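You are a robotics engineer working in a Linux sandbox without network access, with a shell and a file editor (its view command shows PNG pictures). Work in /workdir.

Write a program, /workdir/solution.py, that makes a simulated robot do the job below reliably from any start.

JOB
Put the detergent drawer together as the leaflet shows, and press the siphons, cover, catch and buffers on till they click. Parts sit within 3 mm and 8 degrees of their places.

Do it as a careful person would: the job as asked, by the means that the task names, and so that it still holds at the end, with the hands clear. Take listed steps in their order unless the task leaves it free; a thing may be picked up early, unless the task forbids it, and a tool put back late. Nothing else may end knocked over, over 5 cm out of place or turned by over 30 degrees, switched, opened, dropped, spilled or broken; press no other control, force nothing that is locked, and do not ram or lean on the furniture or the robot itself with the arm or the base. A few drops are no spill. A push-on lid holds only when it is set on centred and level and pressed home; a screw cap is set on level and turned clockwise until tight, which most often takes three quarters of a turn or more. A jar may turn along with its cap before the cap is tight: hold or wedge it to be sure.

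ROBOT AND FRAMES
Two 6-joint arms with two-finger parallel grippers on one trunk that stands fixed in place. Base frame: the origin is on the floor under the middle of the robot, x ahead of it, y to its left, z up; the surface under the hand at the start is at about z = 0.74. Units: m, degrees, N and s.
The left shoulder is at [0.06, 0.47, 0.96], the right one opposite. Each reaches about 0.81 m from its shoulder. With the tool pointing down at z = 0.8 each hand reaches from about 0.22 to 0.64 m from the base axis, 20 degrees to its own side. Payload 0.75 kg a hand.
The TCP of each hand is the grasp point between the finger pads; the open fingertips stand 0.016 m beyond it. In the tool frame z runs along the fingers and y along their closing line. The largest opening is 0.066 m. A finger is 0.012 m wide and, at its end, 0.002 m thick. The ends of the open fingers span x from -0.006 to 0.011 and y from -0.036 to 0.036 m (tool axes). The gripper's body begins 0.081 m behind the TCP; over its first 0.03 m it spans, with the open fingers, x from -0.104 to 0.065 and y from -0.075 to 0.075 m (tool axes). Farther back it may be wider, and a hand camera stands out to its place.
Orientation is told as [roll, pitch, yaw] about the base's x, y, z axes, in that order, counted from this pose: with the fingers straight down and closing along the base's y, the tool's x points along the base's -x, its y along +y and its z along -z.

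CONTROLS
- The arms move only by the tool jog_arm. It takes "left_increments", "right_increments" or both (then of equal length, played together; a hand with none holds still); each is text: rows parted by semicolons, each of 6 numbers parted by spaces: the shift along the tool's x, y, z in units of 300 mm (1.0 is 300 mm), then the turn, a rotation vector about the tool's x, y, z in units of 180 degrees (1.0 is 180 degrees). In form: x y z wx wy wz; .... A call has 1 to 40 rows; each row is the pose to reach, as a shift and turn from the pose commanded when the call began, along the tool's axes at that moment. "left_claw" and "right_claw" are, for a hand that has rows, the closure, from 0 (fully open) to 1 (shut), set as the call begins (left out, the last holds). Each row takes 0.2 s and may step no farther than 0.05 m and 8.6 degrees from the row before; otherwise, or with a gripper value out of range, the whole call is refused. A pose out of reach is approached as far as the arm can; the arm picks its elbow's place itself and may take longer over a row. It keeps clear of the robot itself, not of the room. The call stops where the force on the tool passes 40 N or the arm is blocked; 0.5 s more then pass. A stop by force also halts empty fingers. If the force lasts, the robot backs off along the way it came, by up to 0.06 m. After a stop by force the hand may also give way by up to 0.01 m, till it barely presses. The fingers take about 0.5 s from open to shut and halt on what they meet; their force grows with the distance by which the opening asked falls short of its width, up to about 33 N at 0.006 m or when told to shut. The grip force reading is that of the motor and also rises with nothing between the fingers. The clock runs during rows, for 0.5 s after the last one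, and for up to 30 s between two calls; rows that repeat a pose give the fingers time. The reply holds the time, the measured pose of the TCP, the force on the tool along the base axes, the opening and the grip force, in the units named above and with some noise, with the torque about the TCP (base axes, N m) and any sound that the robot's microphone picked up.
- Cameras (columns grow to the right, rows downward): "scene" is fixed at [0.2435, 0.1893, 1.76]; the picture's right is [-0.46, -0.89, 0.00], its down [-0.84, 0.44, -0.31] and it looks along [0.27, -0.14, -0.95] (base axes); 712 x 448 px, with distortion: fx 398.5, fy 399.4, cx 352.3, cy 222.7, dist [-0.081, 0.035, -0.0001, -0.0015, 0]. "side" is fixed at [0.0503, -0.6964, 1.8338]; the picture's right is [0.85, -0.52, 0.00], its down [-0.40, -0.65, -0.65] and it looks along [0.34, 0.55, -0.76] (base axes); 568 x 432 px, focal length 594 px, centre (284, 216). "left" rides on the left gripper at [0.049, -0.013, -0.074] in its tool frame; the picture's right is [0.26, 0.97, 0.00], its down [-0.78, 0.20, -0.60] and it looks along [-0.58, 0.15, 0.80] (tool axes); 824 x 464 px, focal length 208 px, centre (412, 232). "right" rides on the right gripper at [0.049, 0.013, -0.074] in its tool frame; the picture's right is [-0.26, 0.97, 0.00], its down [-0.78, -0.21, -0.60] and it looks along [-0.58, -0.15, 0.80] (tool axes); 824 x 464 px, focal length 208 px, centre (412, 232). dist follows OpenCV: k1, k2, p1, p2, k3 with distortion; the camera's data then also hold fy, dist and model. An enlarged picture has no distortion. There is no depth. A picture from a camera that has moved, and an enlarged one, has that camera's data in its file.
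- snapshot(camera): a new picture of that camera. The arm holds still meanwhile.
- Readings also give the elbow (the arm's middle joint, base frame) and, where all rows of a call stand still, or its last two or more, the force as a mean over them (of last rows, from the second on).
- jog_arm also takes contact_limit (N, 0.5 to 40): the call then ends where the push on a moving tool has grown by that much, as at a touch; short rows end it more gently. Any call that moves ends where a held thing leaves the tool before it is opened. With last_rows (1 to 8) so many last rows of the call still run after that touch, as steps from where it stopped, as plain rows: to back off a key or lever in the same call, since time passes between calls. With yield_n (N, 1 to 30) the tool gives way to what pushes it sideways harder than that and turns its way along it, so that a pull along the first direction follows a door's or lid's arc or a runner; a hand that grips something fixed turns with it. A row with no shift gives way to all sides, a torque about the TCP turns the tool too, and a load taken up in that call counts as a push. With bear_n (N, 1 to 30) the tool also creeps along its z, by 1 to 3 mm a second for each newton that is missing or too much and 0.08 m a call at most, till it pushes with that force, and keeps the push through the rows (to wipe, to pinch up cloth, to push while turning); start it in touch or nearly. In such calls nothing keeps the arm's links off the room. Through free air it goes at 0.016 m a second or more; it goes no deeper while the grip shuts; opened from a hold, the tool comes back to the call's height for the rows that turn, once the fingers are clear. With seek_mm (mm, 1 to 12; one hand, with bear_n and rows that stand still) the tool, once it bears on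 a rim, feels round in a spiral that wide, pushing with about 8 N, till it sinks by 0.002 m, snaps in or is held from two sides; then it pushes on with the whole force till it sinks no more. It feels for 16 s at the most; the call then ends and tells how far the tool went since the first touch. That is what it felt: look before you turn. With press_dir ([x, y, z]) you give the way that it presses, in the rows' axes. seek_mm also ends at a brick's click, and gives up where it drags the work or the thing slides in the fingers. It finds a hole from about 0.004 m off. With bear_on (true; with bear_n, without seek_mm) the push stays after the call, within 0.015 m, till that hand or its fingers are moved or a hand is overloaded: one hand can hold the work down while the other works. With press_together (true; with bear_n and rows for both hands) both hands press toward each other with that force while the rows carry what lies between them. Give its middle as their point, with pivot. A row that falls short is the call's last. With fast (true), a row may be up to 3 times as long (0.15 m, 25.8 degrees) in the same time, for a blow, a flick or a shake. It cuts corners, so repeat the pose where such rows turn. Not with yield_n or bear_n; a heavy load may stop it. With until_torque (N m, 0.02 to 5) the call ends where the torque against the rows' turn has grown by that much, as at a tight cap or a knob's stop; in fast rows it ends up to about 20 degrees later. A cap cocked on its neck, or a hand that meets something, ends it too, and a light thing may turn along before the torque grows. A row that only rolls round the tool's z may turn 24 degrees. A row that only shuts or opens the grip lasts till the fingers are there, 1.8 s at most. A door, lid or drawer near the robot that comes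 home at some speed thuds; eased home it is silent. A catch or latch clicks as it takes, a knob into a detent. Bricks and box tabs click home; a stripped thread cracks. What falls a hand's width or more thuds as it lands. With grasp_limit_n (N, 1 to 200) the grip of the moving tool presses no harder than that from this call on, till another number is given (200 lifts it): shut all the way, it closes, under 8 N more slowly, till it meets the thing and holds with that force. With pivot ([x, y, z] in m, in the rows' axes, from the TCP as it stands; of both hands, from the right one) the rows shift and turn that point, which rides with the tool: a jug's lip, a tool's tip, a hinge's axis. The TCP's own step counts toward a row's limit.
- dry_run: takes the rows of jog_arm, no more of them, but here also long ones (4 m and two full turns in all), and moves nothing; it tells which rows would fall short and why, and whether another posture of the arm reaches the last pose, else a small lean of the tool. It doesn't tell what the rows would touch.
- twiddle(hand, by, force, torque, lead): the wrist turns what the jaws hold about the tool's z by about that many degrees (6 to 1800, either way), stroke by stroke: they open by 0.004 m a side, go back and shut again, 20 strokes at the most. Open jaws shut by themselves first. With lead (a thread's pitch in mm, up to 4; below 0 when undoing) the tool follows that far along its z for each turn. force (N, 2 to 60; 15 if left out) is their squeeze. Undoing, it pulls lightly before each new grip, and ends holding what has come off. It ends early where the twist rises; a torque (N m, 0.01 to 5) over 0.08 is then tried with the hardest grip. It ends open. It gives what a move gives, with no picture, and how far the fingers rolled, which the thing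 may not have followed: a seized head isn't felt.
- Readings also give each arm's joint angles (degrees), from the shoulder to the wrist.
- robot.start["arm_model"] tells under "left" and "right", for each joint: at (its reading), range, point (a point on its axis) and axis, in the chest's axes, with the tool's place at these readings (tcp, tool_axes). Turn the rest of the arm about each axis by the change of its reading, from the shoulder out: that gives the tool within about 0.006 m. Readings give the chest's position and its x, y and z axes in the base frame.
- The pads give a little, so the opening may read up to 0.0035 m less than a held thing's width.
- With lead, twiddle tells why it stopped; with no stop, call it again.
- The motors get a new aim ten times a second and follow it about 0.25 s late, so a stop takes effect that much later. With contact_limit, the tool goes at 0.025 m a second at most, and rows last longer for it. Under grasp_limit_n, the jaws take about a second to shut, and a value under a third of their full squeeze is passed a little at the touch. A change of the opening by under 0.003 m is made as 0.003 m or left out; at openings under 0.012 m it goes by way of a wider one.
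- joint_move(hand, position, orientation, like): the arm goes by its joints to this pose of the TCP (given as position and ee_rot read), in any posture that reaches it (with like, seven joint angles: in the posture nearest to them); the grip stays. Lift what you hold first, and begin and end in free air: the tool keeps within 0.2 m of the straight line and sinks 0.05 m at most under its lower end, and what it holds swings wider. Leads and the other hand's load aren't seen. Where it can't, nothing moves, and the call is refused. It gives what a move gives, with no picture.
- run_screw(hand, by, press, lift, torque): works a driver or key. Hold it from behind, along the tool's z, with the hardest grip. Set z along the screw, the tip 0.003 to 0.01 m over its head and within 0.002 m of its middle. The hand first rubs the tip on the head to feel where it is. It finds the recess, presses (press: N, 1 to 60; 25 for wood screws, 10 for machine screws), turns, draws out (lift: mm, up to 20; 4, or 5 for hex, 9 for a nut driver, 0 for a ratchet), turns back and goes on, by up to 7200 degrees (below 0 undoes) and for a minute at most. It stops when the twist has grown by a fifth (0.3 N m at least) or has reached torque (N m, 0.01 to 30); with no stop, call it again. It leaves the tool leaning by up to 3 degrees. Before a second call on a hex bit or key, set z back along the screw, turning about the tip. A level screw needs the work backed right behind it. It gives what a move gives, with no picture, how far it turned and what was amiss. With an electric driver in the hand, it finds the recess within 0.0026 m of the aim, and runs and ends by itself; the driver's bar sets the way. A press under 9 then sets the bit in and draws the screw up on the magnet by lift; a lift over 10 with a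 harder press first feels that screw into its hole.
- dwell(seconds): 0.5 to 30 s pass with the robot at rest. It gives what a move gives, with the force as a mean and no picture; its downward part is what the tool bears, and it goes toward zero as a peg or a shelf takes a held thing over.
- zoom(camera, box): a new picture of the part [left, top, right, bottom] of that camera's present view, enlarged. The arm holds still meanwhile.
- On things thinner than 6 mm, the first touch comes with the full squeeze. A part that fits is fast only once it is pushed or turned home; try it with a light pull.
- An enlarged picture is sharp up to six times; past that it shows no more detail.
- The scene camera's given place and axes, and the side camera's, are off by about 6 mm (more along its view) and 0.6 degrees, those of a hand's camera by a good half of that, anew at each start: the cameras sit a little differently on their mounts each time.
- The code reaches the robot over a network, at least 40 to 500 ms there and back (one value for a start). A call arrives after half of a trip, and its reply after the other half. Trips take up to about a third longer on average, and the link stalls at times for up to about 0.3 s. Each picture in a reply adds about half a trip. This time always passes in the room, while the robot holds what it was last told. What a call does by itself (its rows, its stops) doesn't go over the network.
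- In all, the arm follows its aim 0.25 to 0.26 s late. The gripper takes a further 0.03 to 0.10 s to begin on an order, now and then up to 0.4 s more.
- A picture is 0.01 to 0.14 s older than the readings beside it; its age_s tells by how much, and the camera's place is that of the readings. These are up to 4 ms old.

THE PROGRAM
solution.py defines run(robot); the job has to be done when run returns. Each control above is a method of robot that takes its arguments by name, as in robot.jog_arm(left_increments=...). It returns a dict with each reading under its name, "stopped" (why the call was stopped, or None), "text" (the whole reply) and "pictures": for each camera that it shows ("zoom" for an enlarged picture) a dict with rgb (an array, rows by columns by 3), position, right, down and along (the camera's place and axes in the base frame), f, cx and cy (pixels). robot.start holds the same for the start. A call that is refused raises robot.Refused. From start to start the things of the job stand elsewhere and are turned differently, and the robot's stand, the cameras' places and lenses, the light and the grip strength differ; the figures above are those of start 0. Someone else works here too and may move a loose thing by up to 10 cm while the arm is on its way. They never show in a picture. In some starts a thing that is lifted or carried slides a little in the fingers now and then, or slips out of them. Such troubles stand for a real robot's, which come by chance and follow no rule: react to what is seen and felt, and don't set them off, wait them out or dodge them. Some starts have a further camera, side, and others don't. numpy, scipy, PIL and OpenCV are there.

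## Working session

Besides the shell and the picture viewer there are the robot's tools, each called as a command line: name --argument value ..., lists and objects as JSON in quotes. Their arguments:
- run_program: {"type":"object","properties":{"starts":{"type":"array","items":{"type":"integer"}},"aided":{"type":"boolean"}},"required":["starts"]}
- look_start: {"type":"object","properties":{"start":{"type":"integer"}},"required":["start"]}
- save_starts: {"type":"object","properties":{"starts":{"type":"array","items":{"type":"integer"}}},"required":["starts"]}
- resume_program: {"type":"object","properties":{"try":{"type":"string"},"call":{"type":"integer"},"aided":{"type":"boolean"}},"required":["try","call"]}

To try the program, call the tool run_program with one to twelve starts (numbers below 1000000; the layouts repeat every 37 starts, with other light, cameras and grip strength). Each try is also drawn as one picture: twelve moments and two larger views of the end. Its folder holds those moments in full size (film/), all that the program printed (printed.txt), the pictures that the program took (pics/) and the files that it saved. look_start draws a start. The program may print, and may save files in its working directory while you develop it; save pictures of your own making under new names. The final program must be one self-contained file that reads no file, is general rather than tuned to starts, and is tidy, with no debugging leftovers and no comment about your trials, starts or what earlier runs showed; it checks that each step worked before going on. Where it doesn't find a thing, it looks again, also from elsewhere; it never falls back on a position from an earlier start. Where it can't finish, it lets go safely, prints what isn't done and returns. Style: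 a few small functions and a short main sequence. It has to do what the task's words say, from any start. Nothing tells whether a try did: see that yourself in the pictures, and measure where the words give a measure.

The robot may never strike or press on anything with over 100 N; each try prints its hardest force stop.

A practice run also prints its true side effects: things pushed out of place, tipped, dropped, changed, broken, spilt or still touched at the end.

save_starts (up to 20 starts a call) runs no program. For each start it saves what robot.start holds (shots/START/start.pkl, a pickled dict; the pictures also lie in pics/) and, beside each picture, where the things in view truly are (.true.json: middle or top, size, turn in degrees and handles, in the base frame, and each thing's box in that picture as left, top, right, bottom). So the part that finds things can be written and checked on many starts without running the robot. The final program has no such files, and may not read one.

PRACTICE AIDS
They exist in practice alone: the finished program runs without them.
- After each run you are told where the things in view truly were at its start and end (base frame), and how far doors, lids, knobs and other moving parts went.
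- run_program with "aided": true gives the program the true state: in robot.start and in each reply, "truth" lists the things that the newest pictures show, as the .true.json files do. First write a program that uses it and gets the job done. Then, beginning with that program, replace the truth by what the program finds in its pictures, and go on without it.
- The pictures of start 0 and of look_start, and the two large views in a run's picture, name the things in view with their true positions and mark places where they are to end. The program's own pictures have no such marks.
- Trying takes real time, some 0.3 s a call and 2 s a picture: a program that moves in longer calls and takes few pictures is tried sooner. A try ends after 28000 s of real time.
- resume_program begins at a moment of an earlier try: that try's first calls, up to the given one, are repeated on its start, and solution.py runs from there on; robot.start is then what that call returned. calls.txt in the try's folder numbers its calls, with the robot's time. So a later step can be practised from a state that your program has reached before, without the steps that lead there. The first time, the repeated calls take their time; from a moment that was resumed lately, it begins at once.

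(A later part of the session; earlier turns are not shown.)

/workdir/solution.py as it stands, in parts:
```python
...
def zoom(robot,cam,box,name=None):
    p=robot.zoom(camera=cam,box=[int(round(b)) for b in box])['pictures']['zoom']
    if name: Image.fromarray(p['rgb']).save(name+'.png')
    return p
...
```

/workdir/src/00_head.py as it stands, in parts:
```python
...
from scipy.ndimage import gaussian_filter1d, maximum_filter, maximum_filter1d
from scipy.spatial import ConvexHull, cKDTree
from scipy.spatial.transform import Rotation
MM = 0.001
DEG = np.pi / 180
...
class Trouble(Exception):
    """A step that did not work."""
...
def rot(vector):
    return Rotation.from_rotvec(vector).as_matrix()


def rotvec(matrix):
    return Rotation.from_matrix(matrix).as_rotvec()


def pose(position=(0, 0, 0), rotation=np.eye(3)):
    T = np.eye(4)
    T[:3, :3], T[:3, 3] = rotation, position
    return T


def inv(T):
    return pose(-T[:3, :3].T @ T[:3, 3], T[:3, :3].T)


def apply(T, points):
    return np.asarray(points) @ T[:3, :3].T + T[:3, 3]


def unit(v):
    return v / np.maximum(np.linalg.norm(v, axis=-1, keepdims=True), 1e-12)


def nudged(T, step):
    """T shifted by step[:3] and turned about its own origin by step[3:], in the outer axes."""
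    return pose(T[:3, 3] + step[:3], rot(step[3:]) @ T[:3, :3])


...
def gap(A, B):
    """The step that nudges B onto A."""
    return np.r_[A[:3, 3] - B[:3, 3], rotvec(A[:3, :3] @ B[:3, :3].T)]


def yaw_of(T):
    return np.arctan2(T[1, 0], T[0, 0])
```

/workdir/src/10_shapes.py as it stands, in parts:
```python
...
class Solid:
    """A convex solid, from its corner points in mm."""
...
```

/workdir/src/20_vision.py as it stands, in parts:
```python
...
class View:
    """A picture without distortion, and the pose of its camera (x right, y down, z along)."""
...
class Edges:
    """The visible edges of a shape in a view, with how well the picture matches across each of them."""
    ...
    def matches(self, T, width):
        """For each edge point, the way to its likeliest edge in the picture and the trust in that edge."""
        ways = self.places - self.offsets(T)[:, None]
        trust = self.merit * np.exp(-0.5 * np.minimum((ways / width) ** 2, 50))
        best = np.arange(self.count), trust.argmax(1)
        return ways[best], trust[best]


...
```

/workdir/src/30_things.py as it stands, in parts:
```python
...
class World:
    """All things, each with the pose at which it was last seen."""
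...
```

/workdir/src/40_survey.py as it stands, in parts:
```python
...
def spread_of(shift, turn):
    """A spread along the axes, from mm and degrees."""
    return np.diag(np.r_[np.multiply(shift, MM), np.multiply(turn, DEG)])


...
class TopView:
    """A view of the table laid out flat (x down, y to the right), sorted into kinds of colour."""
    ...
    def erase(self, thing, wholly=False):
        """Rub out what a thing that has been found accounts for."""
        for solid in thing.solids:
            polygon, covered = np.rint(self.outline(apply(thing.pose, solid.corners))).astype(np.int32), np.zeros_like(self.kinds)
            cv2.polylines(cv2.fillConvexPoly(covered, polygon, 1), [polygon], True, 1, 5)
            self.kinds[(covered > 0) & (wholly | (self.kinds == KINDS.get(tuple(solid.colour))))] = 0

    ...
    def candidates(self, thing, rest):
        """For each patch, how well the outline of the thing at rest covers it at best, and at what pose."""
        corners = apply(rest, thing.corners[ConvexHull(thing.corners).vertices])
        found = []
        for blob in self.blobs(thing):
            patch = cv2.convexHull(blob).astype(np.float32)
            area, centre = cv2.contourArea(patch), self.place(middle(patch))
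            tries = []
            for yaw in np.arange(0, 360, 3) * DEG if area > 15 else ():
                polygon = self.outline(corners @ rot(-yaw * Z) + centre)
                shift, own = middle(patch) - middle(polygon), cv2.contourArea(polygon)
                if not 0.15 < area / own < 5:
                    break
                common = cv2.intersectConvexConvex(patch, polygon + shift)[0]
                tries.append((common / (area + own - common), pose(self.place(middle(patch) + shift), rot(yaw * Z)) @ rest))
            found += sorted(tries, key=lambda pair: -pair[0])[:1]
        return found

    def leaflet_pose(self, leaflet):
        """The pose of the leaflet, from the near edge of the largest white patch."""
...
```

```bash
cd /workdir && python3 - <<'EOF'
p='/workdir/src/40_survey.py'; s=open(p).read()
s=s.replace('''            for yaw in np.arange(0, 360, 3) * DEG if area > 15 else ():''','''            for yaw in np.arange(0, 180, 3) * DEG if area > 8 else ():''')
s=s.replace('''                if not 0.15 < area / own < 5:
                    break
''','')
s+='''

def enlarged(robot, camera, eye_pose, points, most=6):
    """A view of these points by the named camera, which is at eye_pose, enlarged at most so many times."""
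    lens = robot.start['pictures'][camera]
    local = apply(inv(eye_pose), points)
    flat = local[:, :2] / np.maximum(local[:, 2:], 0.01)
    squares = np.minimum((flat ** 2).sum(1, keepdims=True), 1.5)
    k1, k2 = lens.get('dist', (0, 0))[:2]
    pixels = [lens['cx'], lens['cy']] + lens['f'] * flat * (1 + k1 * squares + k2 * squares ** 2)
    size = np.array(lens['rgb'].shape[1::-1])
    low, high = np.clip(pixels.min(0), 0, size), np.clip(pixels.max(0), 0, size)
    span = size * np.clip(((high - low) / size).max(), 1 / most, 1)
    corner = np.clip((low + high - span) / 2, 0, size - span)
    view = View(robot.zoom(camera=camera, box=[int(v) for v in (*corner, *(corner + span))])['pictures']['zoom'])
    view.pose = eye_pose
    return view


def around(thing, T, margin):
    """The corners of a box round the thing."""
    bounds = np.c_[thing.corners.min(0) - [margin, margin, 0], thing.corners.max(0) + [margin, margin, 0]]
    return apply(T, list(itertools.product(*bounds)))


class Scene:
    """The fixed camera, which finds things on the table."""

    def __init__(self, robot, world):
        self.robot, self.world = robot, world
        self.eye = View(robot.start['pictures']['scene']).pose

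    def view(self, points, most=6):
        return enlarged(self.robot, 'scene', self.eye, points, most)

    def guesses(self, thing, T):
        """The poses to try for a thing that seems to be at T: turned about, and set into a holder's slot."""
        for holder in self.world.holders:
            for y in (-0.024, 0.024) if thing.base == holder.solids[0].corners[:, 2].max() and holder.pose is not None else ():
                slot = holder.pose @ pose((0, y, thing.base))
                if np.linalg.norm(slot[:3, 3] - T[:3, 3]) < 0.022:
                    T = slot
        sides = np.ptp(thing.corners, axis=0)[:2]
        quarters = range(0, 4 // thing.turns, 1 if sides.max() < 1.5 * sides.min() else 2) if thing.turns else (0,)
        return [nudged(T, np.r_[0, 0, 0, k * np.pi / 2 * Z]) for k in quarters]

    def measure(self, thing, T, height=0.7, tilt=0):
        """The best fit of the thing near T, in an enlarged picture."""
        view = self.view(around(thing, T, 0.025))
        turn = min(8, 0.005 / thing.radius / DEG) * (thing.turns > 0)
        spread = spread_of((6, 6, height), (tilt, tilt, turn))
        others = self.world.others(thing)
        return max((Fit([view], thing.solids, guess, spread, others, spacing=4) for guess in self.guesses(thing, T)),
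                   key=lambda fit: fit.score)

    def search(self, thing, top, **freedom):
        """Find the thing among the patches of the top view; tell whether that worked."""
        thing.pose = None
        for overlap, T in sorted(top.candidates(thing, pose(thing.base * Z)), key=lambda pair: -pair[0])[:3]:
            fit = self.measure(thing, T, **freedom)
            if overlap > 0.15 and fit.score > 0.4:
                thing.pose = fit.pose
                top.erase(thing)
                return True
        return False

    def top_view(self, ys=(-0.52, 0.54)):
        """The table between these y, without the things whose places are known."""
        top = TopView(self.view([(x, y, TABLE) for x in (0.28, 0.82) for y in ys]))
        for thing in self.world.things:
            if thing.pose is not None:
                top.erase(thing, wholly=thing is self.world.leaflet)
        return top

    def level(self):
        """Correct the camera's pose, so that the drawer lies level at its known height."""
        drawer = self.world.drawer
        if not self.search(drawer, self.top_view(), height=12, tilt=0.6):
            raise Trouble('the drawer is not to be seen')
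        level = pose([*drawer.pose[:2, 3], TABLE + drawer.base], rot(yaw_of(drawer.pose) * Z))
        self.eye, drawer.pose = level @ inv(drawer.pose) @ self.eye, level

    def survey(self):
        """Find the things whose places are not known, looking closer for those that do not show at first."""
        world = self.world
        by_size = sorted(world.parts, key=lambda part: -np.ptp(part.corners, axis=0).prod())
        for ys in ((-0.52, 0.54), (-0.6, -0.1), (-0.25, 0.25), (0.1, 0.6)):
            missing = [thing for thing in [world.drawer, world.mat] + world.holders + by_size if thing.pose is None]
            if missing:
                top = self.top_view(ys)
                if world.leaflet.pose is None:
                    world.leaflet.pose = top.leaflet_pose(world.leaflet)
                    top.erase(world.leaflet, wholly=True)
                for thing in missing:
                    self.search(thing, top)
'''
open(p,'w').write(s)
EOF
cat > src/50_arm.py <<'EOF'

# ---------------------------------------------------------------- the arms

UPPER_ARM, FOREARM, HAND = np.array([0.05955, 0, 0.3]), 0.3, 0.1997
LIMITS = np.radians([[-170, -95, 27, -165, 12, -170], [170, 68.5, 165, 165, 120, 170]])
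STIFFNESS = np.array([43, 265, 227, 10, 37, 10.4])
DOWN = np.diag([-1.0, 1, -1])
WIDEST = 0.066


def about_y(angle):
    c, s = np.cos(angle), np.sin(angle)
    return np.array([[c, 0, s], [0, 1, 0], [-s, 0, c]])


def about_z(angle):
    c, s = np.cos(angle), np.sin(angle)
    return np.array([[c, -s, 0], [s, c, 0], [0, 0, 1]])


def chain(q):
    """The tool's pose from the shoulder, and each joint's axis and a point on it."""
    waist = about_z(q[0])
    fore = waist @ about_y(q[1] + q[2])
    rolled = fore @ about_z(q[3])
    tool = rolled @ about_y(q[4]) @ about_z(q[5])
    elbow = waist @ about_y(q[1]) @ UPPER_ARM
    wrist = elbow + FOREARM * fore[:, 2]
    axes = np.array([Z, waist[:, 1], waist[:, 1], fore[:, 2], rolled[:, 1], tool[:, 2]])
    return pose(wrist + HAND * tool[:, 2], tool), axes, np.array([0 * Z, 0 * Z, elbow, wrist, wrist, wrist])


def joints_of(T):
    """The joint angles for a pose of the tool from the shoulder; out of reach the elbow is straight."""
    wrist = T[:3, 3] - HAND * T[:3, 2]
    upper, crank = np.linalg.norm(UPPER_ARM), np.arctan2(UPPER_ARM[0], UPPER_ARM[2])
    bend = np.arccos(np.clip((wrist @ wrist - upper ** 2 - FOREARM ** 2) / (2 * upper * FOREARM), -1, 1))
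    lean = np.arctan2(np.hypot(*wrist[:2]), wrist[2]) - np.arctan2(FOREARM * np.sin(bend), upper + FOREARM * np.cos(bend))
    waist = np.arctan2(wrist[1], wrist[0])
    M = (about_z(waist) @ about_y(lean + bend)).T @ T[:3, :3]
    return np.array([waist, lean - crank, bend + crank, np.arctan2(M[1, 2], M[0, 2]), np.arccos(np.clip(M[2, 2], -1, 1)),
                     np.arctan2(M[2, 1], -M[2, 0])])


def gravity(q):
    """The torques of the arm's own weight."""
    T, axes, points = chain(q)
    centres = np.array([points[2] / 2, (points[2] + points[3]) / 2, points[3] + 0.08 * T[:3, 2]])
    weights = np.array([7.8, 6.9, 8.8]) * (np.arange(6)[:, None] < [2, 4, 6])
    levers = weights @ centres - weights.sum(1)[:, None] * points
    return levers[:, 0] * axes[:, 1] - levers[:, 1] * axes[:, 0]


class Kinematics:
    """Where the tool truly is for the joint readings: offsets and sag of the joints, nudges of tool and base."""
    SPREAD = np.r_[[0.04] * 6, 1e-6, 0.005, 0.005, 0.01, 0.01, 1e-6, [0.0007] * 3, [0.005] * 3, 0.01, 0.01, 0.003, [0.004] * 3]

    def __init__(self, shoulder, errors):
        self.errors = errors
        self.offsets, self.sag, tool, base = (errors * self.SPREAD).reshape(4, 6)
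        self.base, self.tip = nudged(pose(shoulder), base), nudged(np.eye(4), tool)

    def tool(self, q):
        return self.base @ chain(q + self.offsets + self.sag * gravity(q))[0] @ self.tip

    def joints(self, T, rounds=3):
        q = true = joints_of(inv(self.base) @ T @ inv(self.tip)) - self.offsets
        for _ in range(rounds):
            q = true - self.sag * gravity(q)
        return q


def fingers(opening):
    half = opening / 2 / MM
    corners = [(x, half + y, z) for xs, ys, z in (((-2, 8), (0, 1.6), 16), ((-18.6, 16.9), (4.5, 22.5), -30))
               for x in xs for y in ys]
    return [Solid(np.multiply(corners, (1, side, 1)), BLACK) for side in SIDES]


class Arm:
    """One arm. It keeps the aim of its motors, and how far each joint trails it when moving down or up."""

    def __init__(self, robot, side):
        self.robot, self.side, start = robot, side, robot.start
        self.shoulder = np.add(start['chest position'], start['arm_model'][side]['point'][1])
        self.model = Kinematics(self.shoulder, np.zeros(24))
        self.lag = np.radians([[0.2, 2.1, 0.65, 0.1, 0.1, 0.1], [-0.2, 0.3, 0, -0.1, -0.1, -0.1]])
        self.read(start)
        self.mount = inv(self.tool) @ View(start['pictures'][side]).pose
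        self.aim, self.held, self.grip = self.q, None, None
        self.rest = joints_of(pose((0.18, 0.08 * np.sign(self.shoulder[1]), 0.09), DOWN))

    @property
    def tool(self):
        return self.model.tool(self.q)

    def read(self, reply):
        turn = Rotation.from_euler('xyz', reply[f'{self.side}_ee_rot'], degrees=True).as_matrix() @ DOWN
        self.q = joints_of(pose(reply[f'{self.side}_position'] - self.shoulder, turn))
        self.opening, self.reply = reply[f'{self.side}_gripper_width'], reply

    def start(self):
        """Go to the place of rest; from then on the aim of the motors is known."""
        self.read(self.robot.joint_move(hand=self.side, position=list(self.shoulder + chain(self.rest)[0][:3, 3]),
                                        orientation=[0, 0, 0]))
        self.aim = self.rest

    def play(self, aims, **options):
        """Send the motors through these aims, one a row."""
        for first in range(0, len(aims), 24):
            back = inv(chain(self.aim)[0])
            steps = [back @ chain(q)[0] for q in aims[first:first + 24]]
            rows = ';'.join(' '.join(f'{v:.6f}' for v in (*T[:3, 3] / 0.3, *rotvec(T[:3, :3]) / np.pi)) for T in steps)
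            self.read(self.robot.jog_arm(**{f'{self.side}_increments': rows}, **options))
            self.aim = aims[first:first + 24][-1]
            if self.reply['stopped']:
                self.aim = self.q
                raise Trouble(f'the {self.side} arm stopped: {self.reply["stopped"]}')

    def follow(self, path, free=True):
        """Take the joints along the path, leading each by its lag, and then ease off so that they rest."""
        ways = path[-1] - (path[-4] if len(path) > 12 else self.q)
        moving, side, joints = abs(ways) > 0.02 * DEG, (ways > 0).astype(int), np.arange(6)
        lag = np.where(moving, self.lag[side, joints], self.lag.mean(0))
        aims = [q - lag for q in path]
        lead_in = [(self.aim + aims[0]) / 2]
        self.play(lead_in + aims + [aims[-1]] * 3 + [path[-1] - self.lag.mean(0)])
        if free:
            self.lag[side, joints] += moving * [0.8, 0.8, 0.8, 0.3, 0.3, 0.3] * np.clip(self.q - path[-1], -DEG, DEG)

    def move(self, goal, step=0.012, free=True):
        """Move the tool straight to the goal."""
        way = gap(goal, self.tool)
        count = int(max(np.linalg.norm(way[:3]) / step, np.linalg.norm(way[3:]) / (3 * DEG))) + 1
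        path = np.array([self.model.joints(nudged(goal, way * (k / count - 1))) for k in range(1, count + 1)])
        if (path < LIMITS[0] - 4 * DEG).any() or (path > LIMITS[1] + np.radians([4, 1.5, 4, 4, 4, 4])).any():
            raise Trouble(f'the {self.side} arm does not reach')
        self.follow(path, free)

    def settle(self, goal, tolerance, point=(0, 0, 0), tries=5):
        """Move to the goal until this point of the tool is within the tolerance sideways."""
        for _ in range(tries):
            self.move(goal)
            miss = apply(self.tool, point) - apply(goal, point)
            if np.linalg.norm(miss * [1, 1, 0.5]) < tolerance:
                return

    def open_to(self, opening):
        self.play([self.aim] * 4, **{f'{self.side}_claw': float(np.clip(1 - opening / WIDEST, 0, 1))})

    def view(self, points=None, most=3):
        """A view from the hand's camera: all of it, or enlarged round the points."""
        if points is not None:
            return enlarged(self.robot, self.side, self.tool @ self.mount, points, most)
        view = View(self.robot.snapshot(camera=self.side)['pictures'][self.side])
        view.pose = self.tool @ self.mount
        return view

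    def in_view(self):
        """The solids and poses of the fingers and of what they hold."""
        held = [(self.held.solids, self.tool @ self.grip)] if self.held else []
        return [(fingers(self.opening), self.tool)] + held
EOF
cat > src/60_plan.py <<'EOF'

# ---------------------------------------------------------------- room for the hands

def skin(solids, spacing):
    """Points all over the solids' faces."""
    points = []
    for solid in solids:
        for a, b, c in solid.corners[ConvexHull(solid.corners).simplices]:
            count = int(max(np.linalg.norm([b - a, c - a, c - b], axis=1)) / spacing) + 1
            i, j = np.triu_indices(count + 1)
            points.append(a + np.outer(i, b - a) / count + np.outer(count - j, c - a) / count)
    points = np.concatenate(points)
    return points[np.unique(np.rint(points / spacing * 1.5), axis=0, return_index=True)[1]]


FINGER = skin(fingers(0)[1:], 2.5 * MM)
KNUCKLE = skin([Solid([(x, y, z) for xs, ys, z in (((-19, 17), (4, 23), -30), ((-30, 31), (6, 31), -51), ((-24, 24), (0, 36), -76))
                       for x in xs for y in ys], BLACK)], 6 * MM)
PALM = skin([box((-42, 25), (-81, 81), (-106, -69), BLACK), box((33, 67), (-31, 31), (-95, -62), BLACK),
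             box((-45, 45), (-50, 50), (-190, -100), BLACK),
             Solid([(x, y, z) for x, z in ((-60, -118), (-107, -89), (-122, -125), (-74, -147)) for y in (-32, 32)], BLACK)], 10 * MM)


def hand_points(opening):
    finger = np.r_[FINGER, KNUCKLE] + opening / 2 * Y
    return np.r_[finger, finger * [1, -1, 1], PALM]


class Relief:
    """The height of what stands on the table, each thing grown sideways by the margin."""
    STEP, FIRST, SIZE = MM, np.array([0.1, -0.75]), np.array([950, 1500])

    def __init__(self, things, margin):
        heights = np.full(self.SIZE, TABLE, np.float32)
        for solids, T in things:
            for solid in solids:
                cells = (apply(T, solid.corners)[:, :2] - self.FIRST) / self.STEP
                low, high = np.clip([cells.min(0), cells.max(0) + 2], 0, self.SIZE).astype(int)
                x, y = (self.FIRST[k] + self.STEP * np.arange(low[k], high[k]) for k in (0, 1))
                normals = solid.planes[:, :3] @ T[:3, :3].T
                room = normals @ T[:3, 3] - solid.planes[:, 3] + 0.5 * self.STEP * np.hypot(*normals.T[:2])
                levels = (room - x[:, None, None] * normals[:, 0] - y[:, None] * normals[:, 1]) / (normals[:, 2] + 1e-9)
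                upward = normals[:, 2] + 1e-9 > 0
                top, bottom = levels[..., upward].min(-1), levels[..., ~upward].max(-1)
                window = heights[low[0]:high[0], low[1]:high[1]]
                np.maximum(window, np.where(top > bottom, top, 0), out=window, casting='unsafe')
        size = 2 * round(margin / self.STEP) + 1
        self.heights = cv2.dilate(heights, cv2.getStructuringElement(cv2.MORPH_ELLIPSE, (size, size)))

    def headroom(self, T, points):
        """How far the points, at the pose T, are above everything."""
        points = apply(T, points)
        i, j = np.clip(np.rint((points[:, :2] - self.FIRST) / self.STEP).astype(int), 0, self.SIZE - 1).T
        return (points[:, 2] - self.heights[i, j]).min()


def reaches(q):
    return (q > LIMITS[0]).all() and (q < LIMITS[1]).all()


def travel(arm, world, goal):
    """Swing the arm to the joint angles of the goal, arching over whatever is in the way."""
    relief = Relief(world.others(arm.held), 12 * MM)
    points = hand_points(arm.opening)
    if arm.held:
        points = np.r_[points, apply(arm.grip, skin(arm.held.solids, 8 * MM))]
    ends = [relief.headroom(arm.model.tool(q), points) for q in (arm.q, goal)]
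    for arch in np.radians([0, 4, 8, 14, 22, 32, 45]):
        def way(t):
            return arm.q + (goal - arm.q) * t + arch * np.sin(np.pi * t) ** 0.7 * np.array([0, -1, 1, 0, 0, 0])

        fine = np.linspace(0, 1 - 1e-9, 60)
        tools = [arm.model.tool(way(t)) for t in fine]
        wanted = np.minimum(0.025, np.minimum(ends[0] + 0.1 * fine, ends[1] + 0.1 * (1 - fine)) - 0.004)
        if all(relief.headroom(T, points) > least for T, least in zip(tools, wanted)):
            steps = np.array([gap(b, a) for a, b in zip(tools, tools[1:])])
            rows = np.maximum(np.linalg.norm(steps[:, :3], axis=1) / 0.036, np.linalg.norm(steps[:, 3:], axis=1) / (6.5 * DEG))
            done = np.r_[0, np.cumsum(rows + 1e-9)]
            pace = np.r_[0.2, 0.5, 0.8, np.ones(int(done[-1])), 0.8, 0.5, 0.25, 0.1]
            return arm.follow(np.array([way(t) for t in np.interp(np.cumsum(pace) / pace.sum() * done[-1], done, fine)]))
    raise Trouble(f'the {arm.side} arm finds no free way')


# ---------------------------------------------------------------- calibrating an arm

def find_mount(arm):
    """Measure where the camera sits on the hand, from the outline of the fingers."""
    for opening in (0.04, 0.016):
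        arm.open_to(opening)
        shape = fingers(arm.opening)
        view = arm.view(apply(arm.tool, np.concatenate([s.corners for s in shape])))
        fit = Fit([view], shape, arm.tool, spread_of([3.5 if opening > 0.03 else 0.7] * 3, [0.2] * 3))
        if fit.score > 0.5:
            arm.mount = inv(fit.pose) @ view.pose


def lookouts(arm, target):
    """Joint angles from which the camera faces the target, in varied postures."""
    bearing = np.arctan2(*(target - arm.shoulder)[1::-1])
    outward = np.sign(arm.shoulder[1])
    for swing, reach, height, roll in ((0, 0.42, 0.3, 0), (-22, 0.5, 0.24, 35), (0, 0.56, 0.22, -45), (25, 0.54, 0.24, 20),
                                       (38, 0.5, 0.27, -30), (-12, 0.52, 0.2, -15)):
        eye = np.r_[(arm.shoulder + about_z(bearing + outward * swing * DEG) @ X * reach)[:2], TABLE + height]
        along = unit(target - eye)
        right = unit(np.cross(along, Z))
        camera = pose(eye, np.c_[right, np.cross(along, right), along] @ about_z(outward * roll * DEG))
        yield np.clip(arm.model.joints(camera @ inv(arm.mount)), LIMITS[0] + 5 * DEG, LIMITS[1] - 5 * DEG)


def sighting(arm, world, q, view, shift, turn):
    """The pose of the camera by the drawer and its mat in the view, and the weights of that measure."""
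    tool = arm.model.tool(q)
    view.pose, T = tool @ arm.mount, world.drawer.pose
    mat = [Solid(apply(inv(T) @ world.mat.pose, solid.corners) / MM, DARK) for solid in world.mat.solids]
    carry = np.eye(6)
    carry[:3, 3:] = np.cross(T[:3, 3] - view.pose[:3, 3], np.eye(3))
    fit = Fit([view], world.drawer.solids + mat, T, carry @ spread_of([shift] * 3, [turn] * 3),
              veil=[(fingers(arm.opening), tool)], spacing=3)
    doubt = np.linalg.inv(carry.T @ fit.information @ carry + np.eye(6)) + spread_of([0.5] * 3, [0.12] * 3) ** 2
    return (q, T @ inv(fit.pose) @ view.pose, np.linalg.cholesky(np.linalg.inv(doubt)).T) if fit.score > 0.45 else None


def learn(arm, sightings):
    """Fit the arm's errors to the sightings; give the number of sightings that agree."""
    def misses(errors):
        model = Kinematics(arm.shoulder, errors)
        return np.concatenate([errors] + [weights @ gap(seen, model.tool(q) @ arm.mount) for q, seen, weights in sightings])

    sightings = [s for s in sightings if s is not None]
    result = least_squares(misses, arm.model.errors, loss='soft_l1', f_scale=2, diff_step=None, xtol=1e-3)
    arm.model = Kinematics(arm.shoulder, result.x)
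    return (np.linalg.norm(result.fun[24:].reshape(-1, 6), axis=1) < 7).sum()


def calibrate(arm, world):
    """Look at the drawer from several postures, and learn from that where the tool truly is."""
    find_mount(arm)
    arm.open_to(WIDEST)
    shots, sightings = [], []
    for goal in lookouts(arm, world.drawer.pose[:3, 3]):
        travel(arm, world, goal)
        shots.append((arm.q, arm.view()))
        sightings.append(sighting(arm, world, *shots[-1], *((8, 2) if any(sightings) else (12, 3.5))))
        learn(arm, sightings)
    agreeing = learn(arm, [sighting(arm, world, *shot, 3, 0.7) for shot in shots])
    travel(arm, world, arm.rest)
    if agreeing < 4:
        raise Trouble(f'the {arm.side} arm could not be calibrated')
EOF
sed -i 's/^from scipy.spatial import/from scipy.optimize import least_squares\nfrom scipy.spatial import/' src/00_head.py
cat > dev/hooks.py <<'EOF'

# ======== DEV HOOKS
import time, pickle, sys, traceback
np.set_printoptions(precision=2, suppress=True, linewidth=200)
_N = [0]; LOG = open('log.txt', 'w'); _T0 = time.time(); _R = [None]
def log(*a): print('%4.0f' % (time.time() - _T0), *a, file=LOG, flush=True)
def overlay(view, solids, T, others, veil):
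    im = np.ascontiguousarray(view.rgb.astype(np.uint8)[:, :, ::-1])
    e = Edges(view, solids, T, list(others), list(veil), 4, 4)
    if e.count:
        for p, tt in zip(e.pixels, e.matches(T, 1.0)[1]):
            cv2.circle(im, (int(p[0] * 16), int(p[1] * 16)), 14, (0, 200, 0) if tt > 0.3 else (0, 0, 255), -1, cv2.LINE_AA, 4)
    return im
_init = Fit.__init__
def _fit(self, views, solids, guess, spread, others=(), veil=(), **kw):
    t = time.time(); _init(self, views, solids, guess, spread, others, veil, **kw); _N[0] += 1
    f = sys._getframe(1)
    while f.f_code.co_name.startswith('<'): f = f.f_back
    th = f.f_locals.get('thing') or f.f_locals.get('part'); g = gap(self.pose, guess)
    log('  fit', _N[0], f.f_code.co_name, th.name if th else '', 's%.2f n%d' % (self.score, self.count), (g[:3] * 1e3).round(1), (g[3:] / DEG).round(1), '%.1fs' % (time.time() - t))
    for k, v in enumerate(views): cv2.imwrite('f%03d_%d.jpg' % (_N[0], k), overlay(v, solids, self.pose, others, veil), [1, 90])
Fit.__init__ = _fit
_follow = Arm.follow
def _fol(self, path, free=True):
    _follow(self, path, free); g = gap(self.tool, self.model.tool(path[-1]))
    log('   move', self.side[0], len(path), 'q', np.degrees(path[-1]).round(), 'err', (g[:3] * 1e3).round(1), 'dq', np.degrees(self.q - path[-1]), '' if free else 'F %s' % self.reply[self.side + '_force'])
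Arm.follow = _fol
_learn = learn
def learn(arm, sightings):
    t = time.time(); n = _learn(arm, sightings); S = [s for s in sightings if s is not None]
    r = np.array([gap(seen @ inv(arm.mount), arm.model.tool(q)) for q, seen, w in S]).reshape(-1, 6)
    log('  learn', n, len(S), 'mm', np.linalg.norm(r[:, :3], axis=1) * 1e3, 'deg', np.linalg.norm(r[:, 3:], axis=1) / DEG, 'off', arm.model.offsets / DEG, '%.1fs' % (time.time() - t))
    return n
EOF
cat > dev/build.sh <<'EOF'
#!/bin/bash
# usage: build.sh [main file]   (no argument: final program)
cd /workdir; if [ -z "$1" ]; then cat src/*.py > solution.py; else cat src/*.py dev/hooks.py $1 > solution.py; fi; python3 -m py_compile solution.py && wc -l solution.py
EOF
chmod +x dev/build.sh
cat > dev/m1.py <<'EOF'
def run(robot):
    world = World(); scene = Scene(robot, world); arms = [Arm(robot, s) for s in ('left', 'right')]
    for a in arms: a.start()
    scene.level(); scene.survey()
    pickle.dump({t.name: t.pose for t in world.things}, open('survey.pkl', 'wb'))
    print('missing', [t.name for t in world.things if t.pose is None], 'real %.0f' % (time.time() - _T0))
    for a in arms: calibrate(a, world)
    print('real %.0f' % (time.time() - _T0))
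EOF
dev/build.sh dev/m1.py
```

```text
983 solution.py
```

run_program --starts '[1,4]'

```text
start 1: the program ran to its end; ended at 159 s after 68 calls; force stops 0; side effects: none; picture: runs/017_start1/film.png
truly, at the start (base frame, m): long divider middle [0.529, 0.188, 0.768], turned 3.0 degrees; long divider middle [0.532, 0.14, 0.768], turned 3.0 degrees; liquid gate middle [0.675, -0.268, 0.776], turned -110.0 degrees; prewash baffle middle [0.72, -0.285, 0.776], turned -110.0 degrees; powder sieve middle [0.75, -0.383, 0.771], turned -96.0 degrees; drawer front middle [0.652, 0.301, 0.77], turned -97.0 degrees; blue siphon middle [0.526, -0.273, 0.76], turned -96.0 degrees; pink siphon middle [0.532, -0.314, 0.76], turned -59.0 degrees; softener cover middle [0.571, -0.405, 0.749], turned -76.0 degrees; rubber buffer middle [0.399, -0.246, 0.748], turned -63.0 degrees; rubber buffer middle [0.389, -0.316, 0.748], turned -121.0 degrees; release catch middle [0.478, -0.402, 0.749], turned -88.0 degrees; detergent drawer middle [0.55, -0.082, 0.773], turned -90.0 degrees; divider holder middle [0.531, 0.166, 0.748], turned -87.0 degrees; gate holder middle [0.697, -0.276, 0.748], turned -110.0 degrees
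truly, at the end (base frame, m): long divider middle [0.529, 0.188, 0.768], turned 3.0 degrees; long divider middle [0.532, 0.14, 0.768], turned 3.0 degrees; liquid gate middle [0.675, -0.268, 0.776], turned -110.0 degrees; prewash baffle middle [0.72, -0.285, 0.776], turned -110.0 degrees; powder sieve middle [0.75, -0.383, 0.771], turned -96.0 degrees; drawer front middle [0.652, 0.301, 0.77], turned -97.0 degrees; blue siphon middle [0.526, -0.273, 0.76], turned -96.0 degrees; pink siphon middle [0.532, -0.314, 0.76], turned -59.0 degrees; softener cover middle [0.571, -0.405, 0.749], turned -76.0 degrees; rubber buffer middle [0.399, -0.246, 0.748], turned -63.0 degrees; rubber buffer middle [0.389, -0.316, 0.748], turned -121.0 degrees; release catch middle [0.478, -0.402, 0.749], turned -88.0 degrees
missing [] real 26
real 169

start 4: the program crashed; ended at 36 s after 36 calls; force stops 0; side effects: none; picture: runs/017_start4/film.png
truly, at the start (base frame, m): long divider middle [0.507, 0.186, 0.768], turned 12.0 degrees; long divider middle [0.517, 0.139, 0.768], turned 12.0 degrees; liquid gate middle [0.683, -0.29, 0.776], turned -57.0 degrees; prewash baffle middle [0.723, -0.264, 0.776], turned -57.0 degrees; powder sieve middle [0.685, -0.394, 0.771], turned -56.0 degrees; drawer front middle [0.466, 0.298, 0.77], turned -68.0 degrees; blue siphon middle [0.558, -0.293, 0.76], turned -81.0 degrees; pink siphon middle [0.445, -0.36, 0.76], turned -113.0 degrees; softener cover middle [0.605, -0.353, 0.749], turned -89.0 degrees; rubber buffer middle [0.386, -0.262, 0.748], turned -120.0 degrees; rubber buffer middle [0.532, -0.339, 0.748], turned -112.0 degrees; release catch middle [0.43, -0.407, 0.749], turned -101.0 degrees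; divider holder middle [0.512, 0.165, 0.748], turned -78.0 degrees; detergent drawer middle [0.55, -0.082, 0.773], turned -90.0 degrees; gate holder middle [0.703, -0.277, 0.748], turned -57.0 degrees
truly, at the end (base frame, m): long divider middle [0.507, 0.186, 0.768], turned 12.0 degrees; long divider middle [0.517, 0.139, 0.768], turned 12.0 degrees; liquid gate middle [0.683, -0.29, 0.776], turned -57.0 degrees; prewash baffle middle [0.723, -0.264, 0.776], turned -57.0 degrees; powder sieve middle [0.685, -0.394, 0.771], turned -56.0 degrees; drawer front middle [0.466, 0.298, 0.77], turned -68.0 degrees; blue siphon middle [0.558, -0.293, 0.76], turned -81.0 degrees; pink siphon middle [0.445, -0.36, 0.76], turned -113.0 degrees; softener cover middle [0.605, -0.353, 0.749], turned -89.0 degrees; rubber buffer middle [0.386, -0.262, 0.748], turned -120.0 degrees; rubber buffer middle [0.532, -0.339, 0.748], turned -112.0 degrees; release catch middle [0.43, -0.407, 0.749], turned -101.0 degrees; divider holder middle [0.512, 0.165, 0.748], turned -78.0 degrees
missing [] real 26
Traceback (most recent call last):
  File "solution.py", line 982, in run
    for a in arms: calibrate(a, world)
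                   ~~~~~~~~~^^^^^^^^^^
  File "solution.py", line 935, in calibrate
    travel(arm, world, goal)
    ~~~~~~^^^^^^^^^^^^^^^^^^
  File "solution.py", line 874, in travel
    return arm.follow(np.array([way(t) for t in np.interp(np.cumsum(pace) / pace.sum() * done[-1], done, fine)]))
           ~~~~~~~~~~^^^^^^^^^^^^^^^^^^^^^^^^^^^^^^^^^^^^^^^^^^^^^^^^^^^^^^^^^^^^^^^^^^^^^^^^^^^^^^^^^^^^^^^^^^^^
  File "solution.py", line 967, in _fol
    _follow(self, path, free); g = gap(self.tool, self.model.tool(path[-1]))
    ~~~~~~~^^^^^^^^^^^^^^^^^^
  File "solution.py", line 759, in follow
    self.play(lead_in + aims + [aims[-1]] * 3 + [path[-1] - self.lag.mean(0)])
    ~~~~~~~~~^^^^^^^^^^^^^^^^^^^^^^^^^^^^^^^^^^^^^^^^^^^^^^^^^^^^^^^^^^^^^^^^^
  File "solution.py", line 746, in play
    self.read(self.robot.jog_arm(**{f'{self.side}_increments': rows}, **options))
              ~~~~~~~~~~~~~~~~~~^^^^^^^^^^^^^^^^^^^^^^^^^^^^^^^^^^^^^^^^^^^^^^^^
Refused: row 1 steps farther than a row can; nothing moved
```

```bash
cd /workdir && cut -c1-190 runs/017_start1/log.txt | sed -n '1,62p'
```

```text
   7   fit 1 measure drawer s0.57 n349 [-2.   6.4  3.2] [-0.1 -0.3  0.4] 0.2s
   7   fit 2 measure drawer s0.82 n482 [-2.   6.9  2.8] [ 0.3 -0.2  0.3] 0.2s
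  11   fit 3 measure mat s0.93 n297 [-0.5  0.6 -1.9] [0.  0.  0.3] 0.0s
  12   fit 4 measure divider holder s0.41 n108 [-0.7  7.6  0.6] [ 0.   0.  -8.1] 0.1s
  13   fit 5 measure gate holder s0.57 n101 [-1.3 -0.4 -0.4] [ 0.   0.  -1.2] 0.1s
  14   fit 6 measure front s0.36 n146 [ 1.1 -1.1 -1.3] [0.  0.  1.9] 0.1s
  15   fit 7 measure front s0.65 n162 [ 1.  -1.2 -1.3] [0. 0. 2.] 0.1s
  16   fit 8 measure sieve s0.77 n168 [-9.6 -3.7 -0.1] [ 0.   0.  -2.8] 0.1s
  16   fit 9 measure sieve s0.31 n69 [-1.5  3.   0.1] [ 0.   0.  -2.7] 0.1s
  17   fit 10 measure far divider s0.84 n194 [-1.2  1.3 -0.5] [ 0.  0. -0.] 0.1s
  17   fit 11 measure far divider s0.79 n166 [-1.1  1.4 -0.6] [ 0.  0. -0.] 0.1s
  18   fit 12 measure near divider s0.84 n193 [-1.2  1.3 -0.5] [ 0.  0. -0.] 0.1s
  18   fit 13 measure near divider s0.83 n168 [-1.1  1.3 -0.6] [ 0.  0. -0.] 0.1s
  19   fit 14 measure cover s0.57 n49 [-0.3 -0.2 -0.8] [ 0.   0.  -0.8] 0.1s
  19   fit 15 measure cover s0.68 n58 [-0.3 -0.2 -0.7] [ 0.   0.  -0.8] 0.1s
  20   fit 16 measure green gate s0.64 n23 [-0.  -0.  -0.1] [ 0.   0.  -0.1] 0.0s
  21   fit 17 measure yellow baffle s0.81 n31 [-0.2  0.1 -0.2] [ 0.   0.  -0.2] 0.0s
  22   fit 18 measure pink siphon s0.67 n15 [-0.2  0.1 -0.1] [0. 0. 0.] 0.0s
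  23   fit 19 measure blue siphon s0.59 n13 [-0.1 -0.2 -0.1] [0. 0. 0.] 0.0s
  24   fit 20 measure catch s0.45 n26 [-1.5 -0.5 -0.6] [ 0.   0.  -0.9] 0.0s
  24   fit 21 measure catch s0.31 n18 [ 2.   3.9 -0. ] [ 0.   0.  -0.3] 0.0s
  25   fit 22 measure far buffer s0.78 n35 [-0.9  0.1 -0.2] [0. 0. 0.] 0.0s
  26   fit 23 measure near buffer s0.80 n38 [-1.2 -0.3 -0.2] [0. 0. 0.] 0.0s
  29   fit 24 find_mount  s0.52 n247 [ 4.7  0.7 -2.3] [-0.4 -0.2  0.5] 0.2s
  32   fit 25 find_mount  s0.51 n252 [ 0. -0.  0.] [-0.  -0.   0.1] 0.1s
  41    move l 40 q [-47.  11. 133. 160.  46.  15.] err [-0.3  0.1  0. ] dq [-0.02 -0.14  0.02 -0.08 -0.3   0.12] 
  42   fit 26 sighting  s0.41 n178 [-51.   -0.7 -26.8] [ 3.1 -0.1 -6.4] 0.3s
  42   learn 0 0 mm [] deg [] off [0. 0. 0. 0. 0. 0.] 0.0s
  45    move l 13 q [-78.  32. 111. 125.  62.  71.] err [-0.2  1.9 -2.9] dq [-0.04 -0.09  0.28 -0.62 -0.41  0.28] 
  46   fit 27 sighting  s0.77 n424 [-41.1 -47.5 -12. ] [ 3.5 -0.7 -6.7] 0.3s
  46   learn 1 1 mm [0.36] deg [0.06] off [ 3.49 -0.62  0.39 -2.59  1.93 -1.9 ] 0.1s
  50    move l 15 q [-62.  41.  89. 108.  34.  42.] err [ 0.2  1.3 -2.4] dq [ 0.11  0.1   0.18  0.06 -0.13 -0.24] 
  51   fit 28 sighting  s0.82 n651 [1.4 1.8 6.8] [ 0.  -0.6  0.2] 0.3s
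  51   learn 2 2 mm [0.95 0.36] deg [0.19 0.18] off [ 2.24 -1.73  0.01 -3.55  2.63 -1.88] 0.1s
  60    move l 48 q [-13.  56.  64. -85.  88. -28.] err [-1.7 -0.7 -3.4] dq [-0.11  0.11  0.09  0.61 -0.08 -0.13] 
  61   fit 29 sighting  s0.74 n359 [ 6.3  3.7 -3.9] [0.6 0.3 1.1] 0.2s
  62   learn 3 3 mm [1.21 0.62 0.79] deg [0.19 0.31 0.19] off [ 1.77 -0.79 -0.47 -3.9   3.38 -1.69] 0.1s
  66    move l 14 q [ -0.  34. 103. -99.  77. -51.] err [ 0.3 -0.3  2.5] dq [ 0.01 -0.18 -0.44  0.49  0.07 -0.11] 
  67   fit 30 sighting  s0.76 n260 [ 1.6 -0.8  3.5] [-0.2 -0.1 -0. ] 0.2s
  67   learn 4 4 mm [1.61 0.64 0.59 0.73] deg [0.21 0.33 0.17 0.09] off [ 1.8  -0.17 -0.41 -3.69  3.39 -1.7 ] 0.1s
  77    move l 55 q [-75.  49.  89. 113.  66.  44.] err [ 0.4 -0.7  0.1] dq [ 0.    0.18 -0.32 -0.05  0.1  -0.13] 
  78   fit 31 sighting  s0.73 n336 [ 1.9 -0.2 -0.3] [-0.5 -0.8 -0.3] 0.2s
  78   learn 5 5 mm [0.82 0.76 0.48 0.82 2.9 ] deg [0.08 0.26 0.16 0.06 0.78] off [ 1.84 -0.24 -0.46 -3.72  3.45 -1.57] 0.1s
  79   fit 32 sighting  s0.83 n335 [ 0.6 -1.4  1.2] [-0.2 -0.3 -0. ] 0.2s
  79   fit 33 sighting  s0.77 n414 [-0.1  0.2 -0.6] [0.  0.  0.1] 0.2s
  79   fit 34 sighting  s0.81 n649 [-0.2  0.1  0.4] [ 0.2 -0.1  0. ] 0.2s
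  79   fit 35 sighting  s0.74 n360 [ 0.3  0.1 -0.7] [0.1 0.1 0.1] 0.2s
  79   fit 36 sighting  s0.77 n260 [ 0.3 -0.2  0.5] [-0.  0. -0.] 0.1s
  80   fit 37 sighting  s0.73 n338 [ 1.1 -0.2 -0.1] [-0.2 -0.4 -0.2] 0.2s
  80   learn 6 6 mm [1.28 0.93 0.66 0.47 0.55 1.92] deg [0.28 0.06 0.2  0.14 0.08 0.53] off [ 1.8  -0.16 -0.43 -3.71  3.45 -1.59] 0.1s
  91    move l 38 q [ 24. -31. 121.   0.  90.  24.] err [-2.6 -1.   3.2] dq [-0.03 -1.24  0.16  0.09  0.06 -0.13] 
  94   fit 38 find_mount  s0.53 n261 [-7.3 -2.   2.3] [-0.2 -0.1  0.1] 0.2s
  97   fit 39 find_mount  s0.49 n287 [-0.   0.   0.1] [-0.1 -0.1 -0.2] 0.1s
 106    move r 39 q [  40.    4.  133. -160.   30.  -15.] err [-1.9  0.4 -1.3] dq [ 0.21 -0.07  0.25  0.17 -0.03 -0.05] 
 107   fit 40 sighting  s0.76 n491 [  0.1 -16.9   2. ] [-0.  -1.1 -0.1] 0.3s
 107   learn 1 1 mm [0.68] deg [0.14] off [ 0.35  0.5  -1.11  0.71 -1.23 -0.08] 0.1s
 110    move r 13 q [  74.   29.  110. -106.   64.  -80.] err [ 0.4 -1.6 -2.2] dq [-0.08  0.08  0.12  0.3  -0.09  0.17] 
 111   fit 41 sighting  s0.71 n406 [-3.5  2.8 -5.1] [-0.1  0.5  0.2] 0.2s
 111   learn 2 2 mm [1.18 0.35] deg [0.25 0.06] off [ 0.46  0.59 -0.26  0.46 -0.57  0.28] 0.1s
 117    move r 15 q [ 48.  33.  94. -75.  33. -78.] err [ 0.  -0.4 -0.9] dq [-0.02  0.1  -0.11  0.43  0.11 -0.16] 
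 118   fit 42 sighting  s0.69 n414 [-0.   2.6  2.5] [ 0.1 -0.1  0.1] 0.3s
 119   learn 3 3 mm [1.55 0.55 0.26] deg [0.31 0.11 0.06] off [ 0.34  0.73 -0.64  0.16 -0.39  0.53] 0.2s
```

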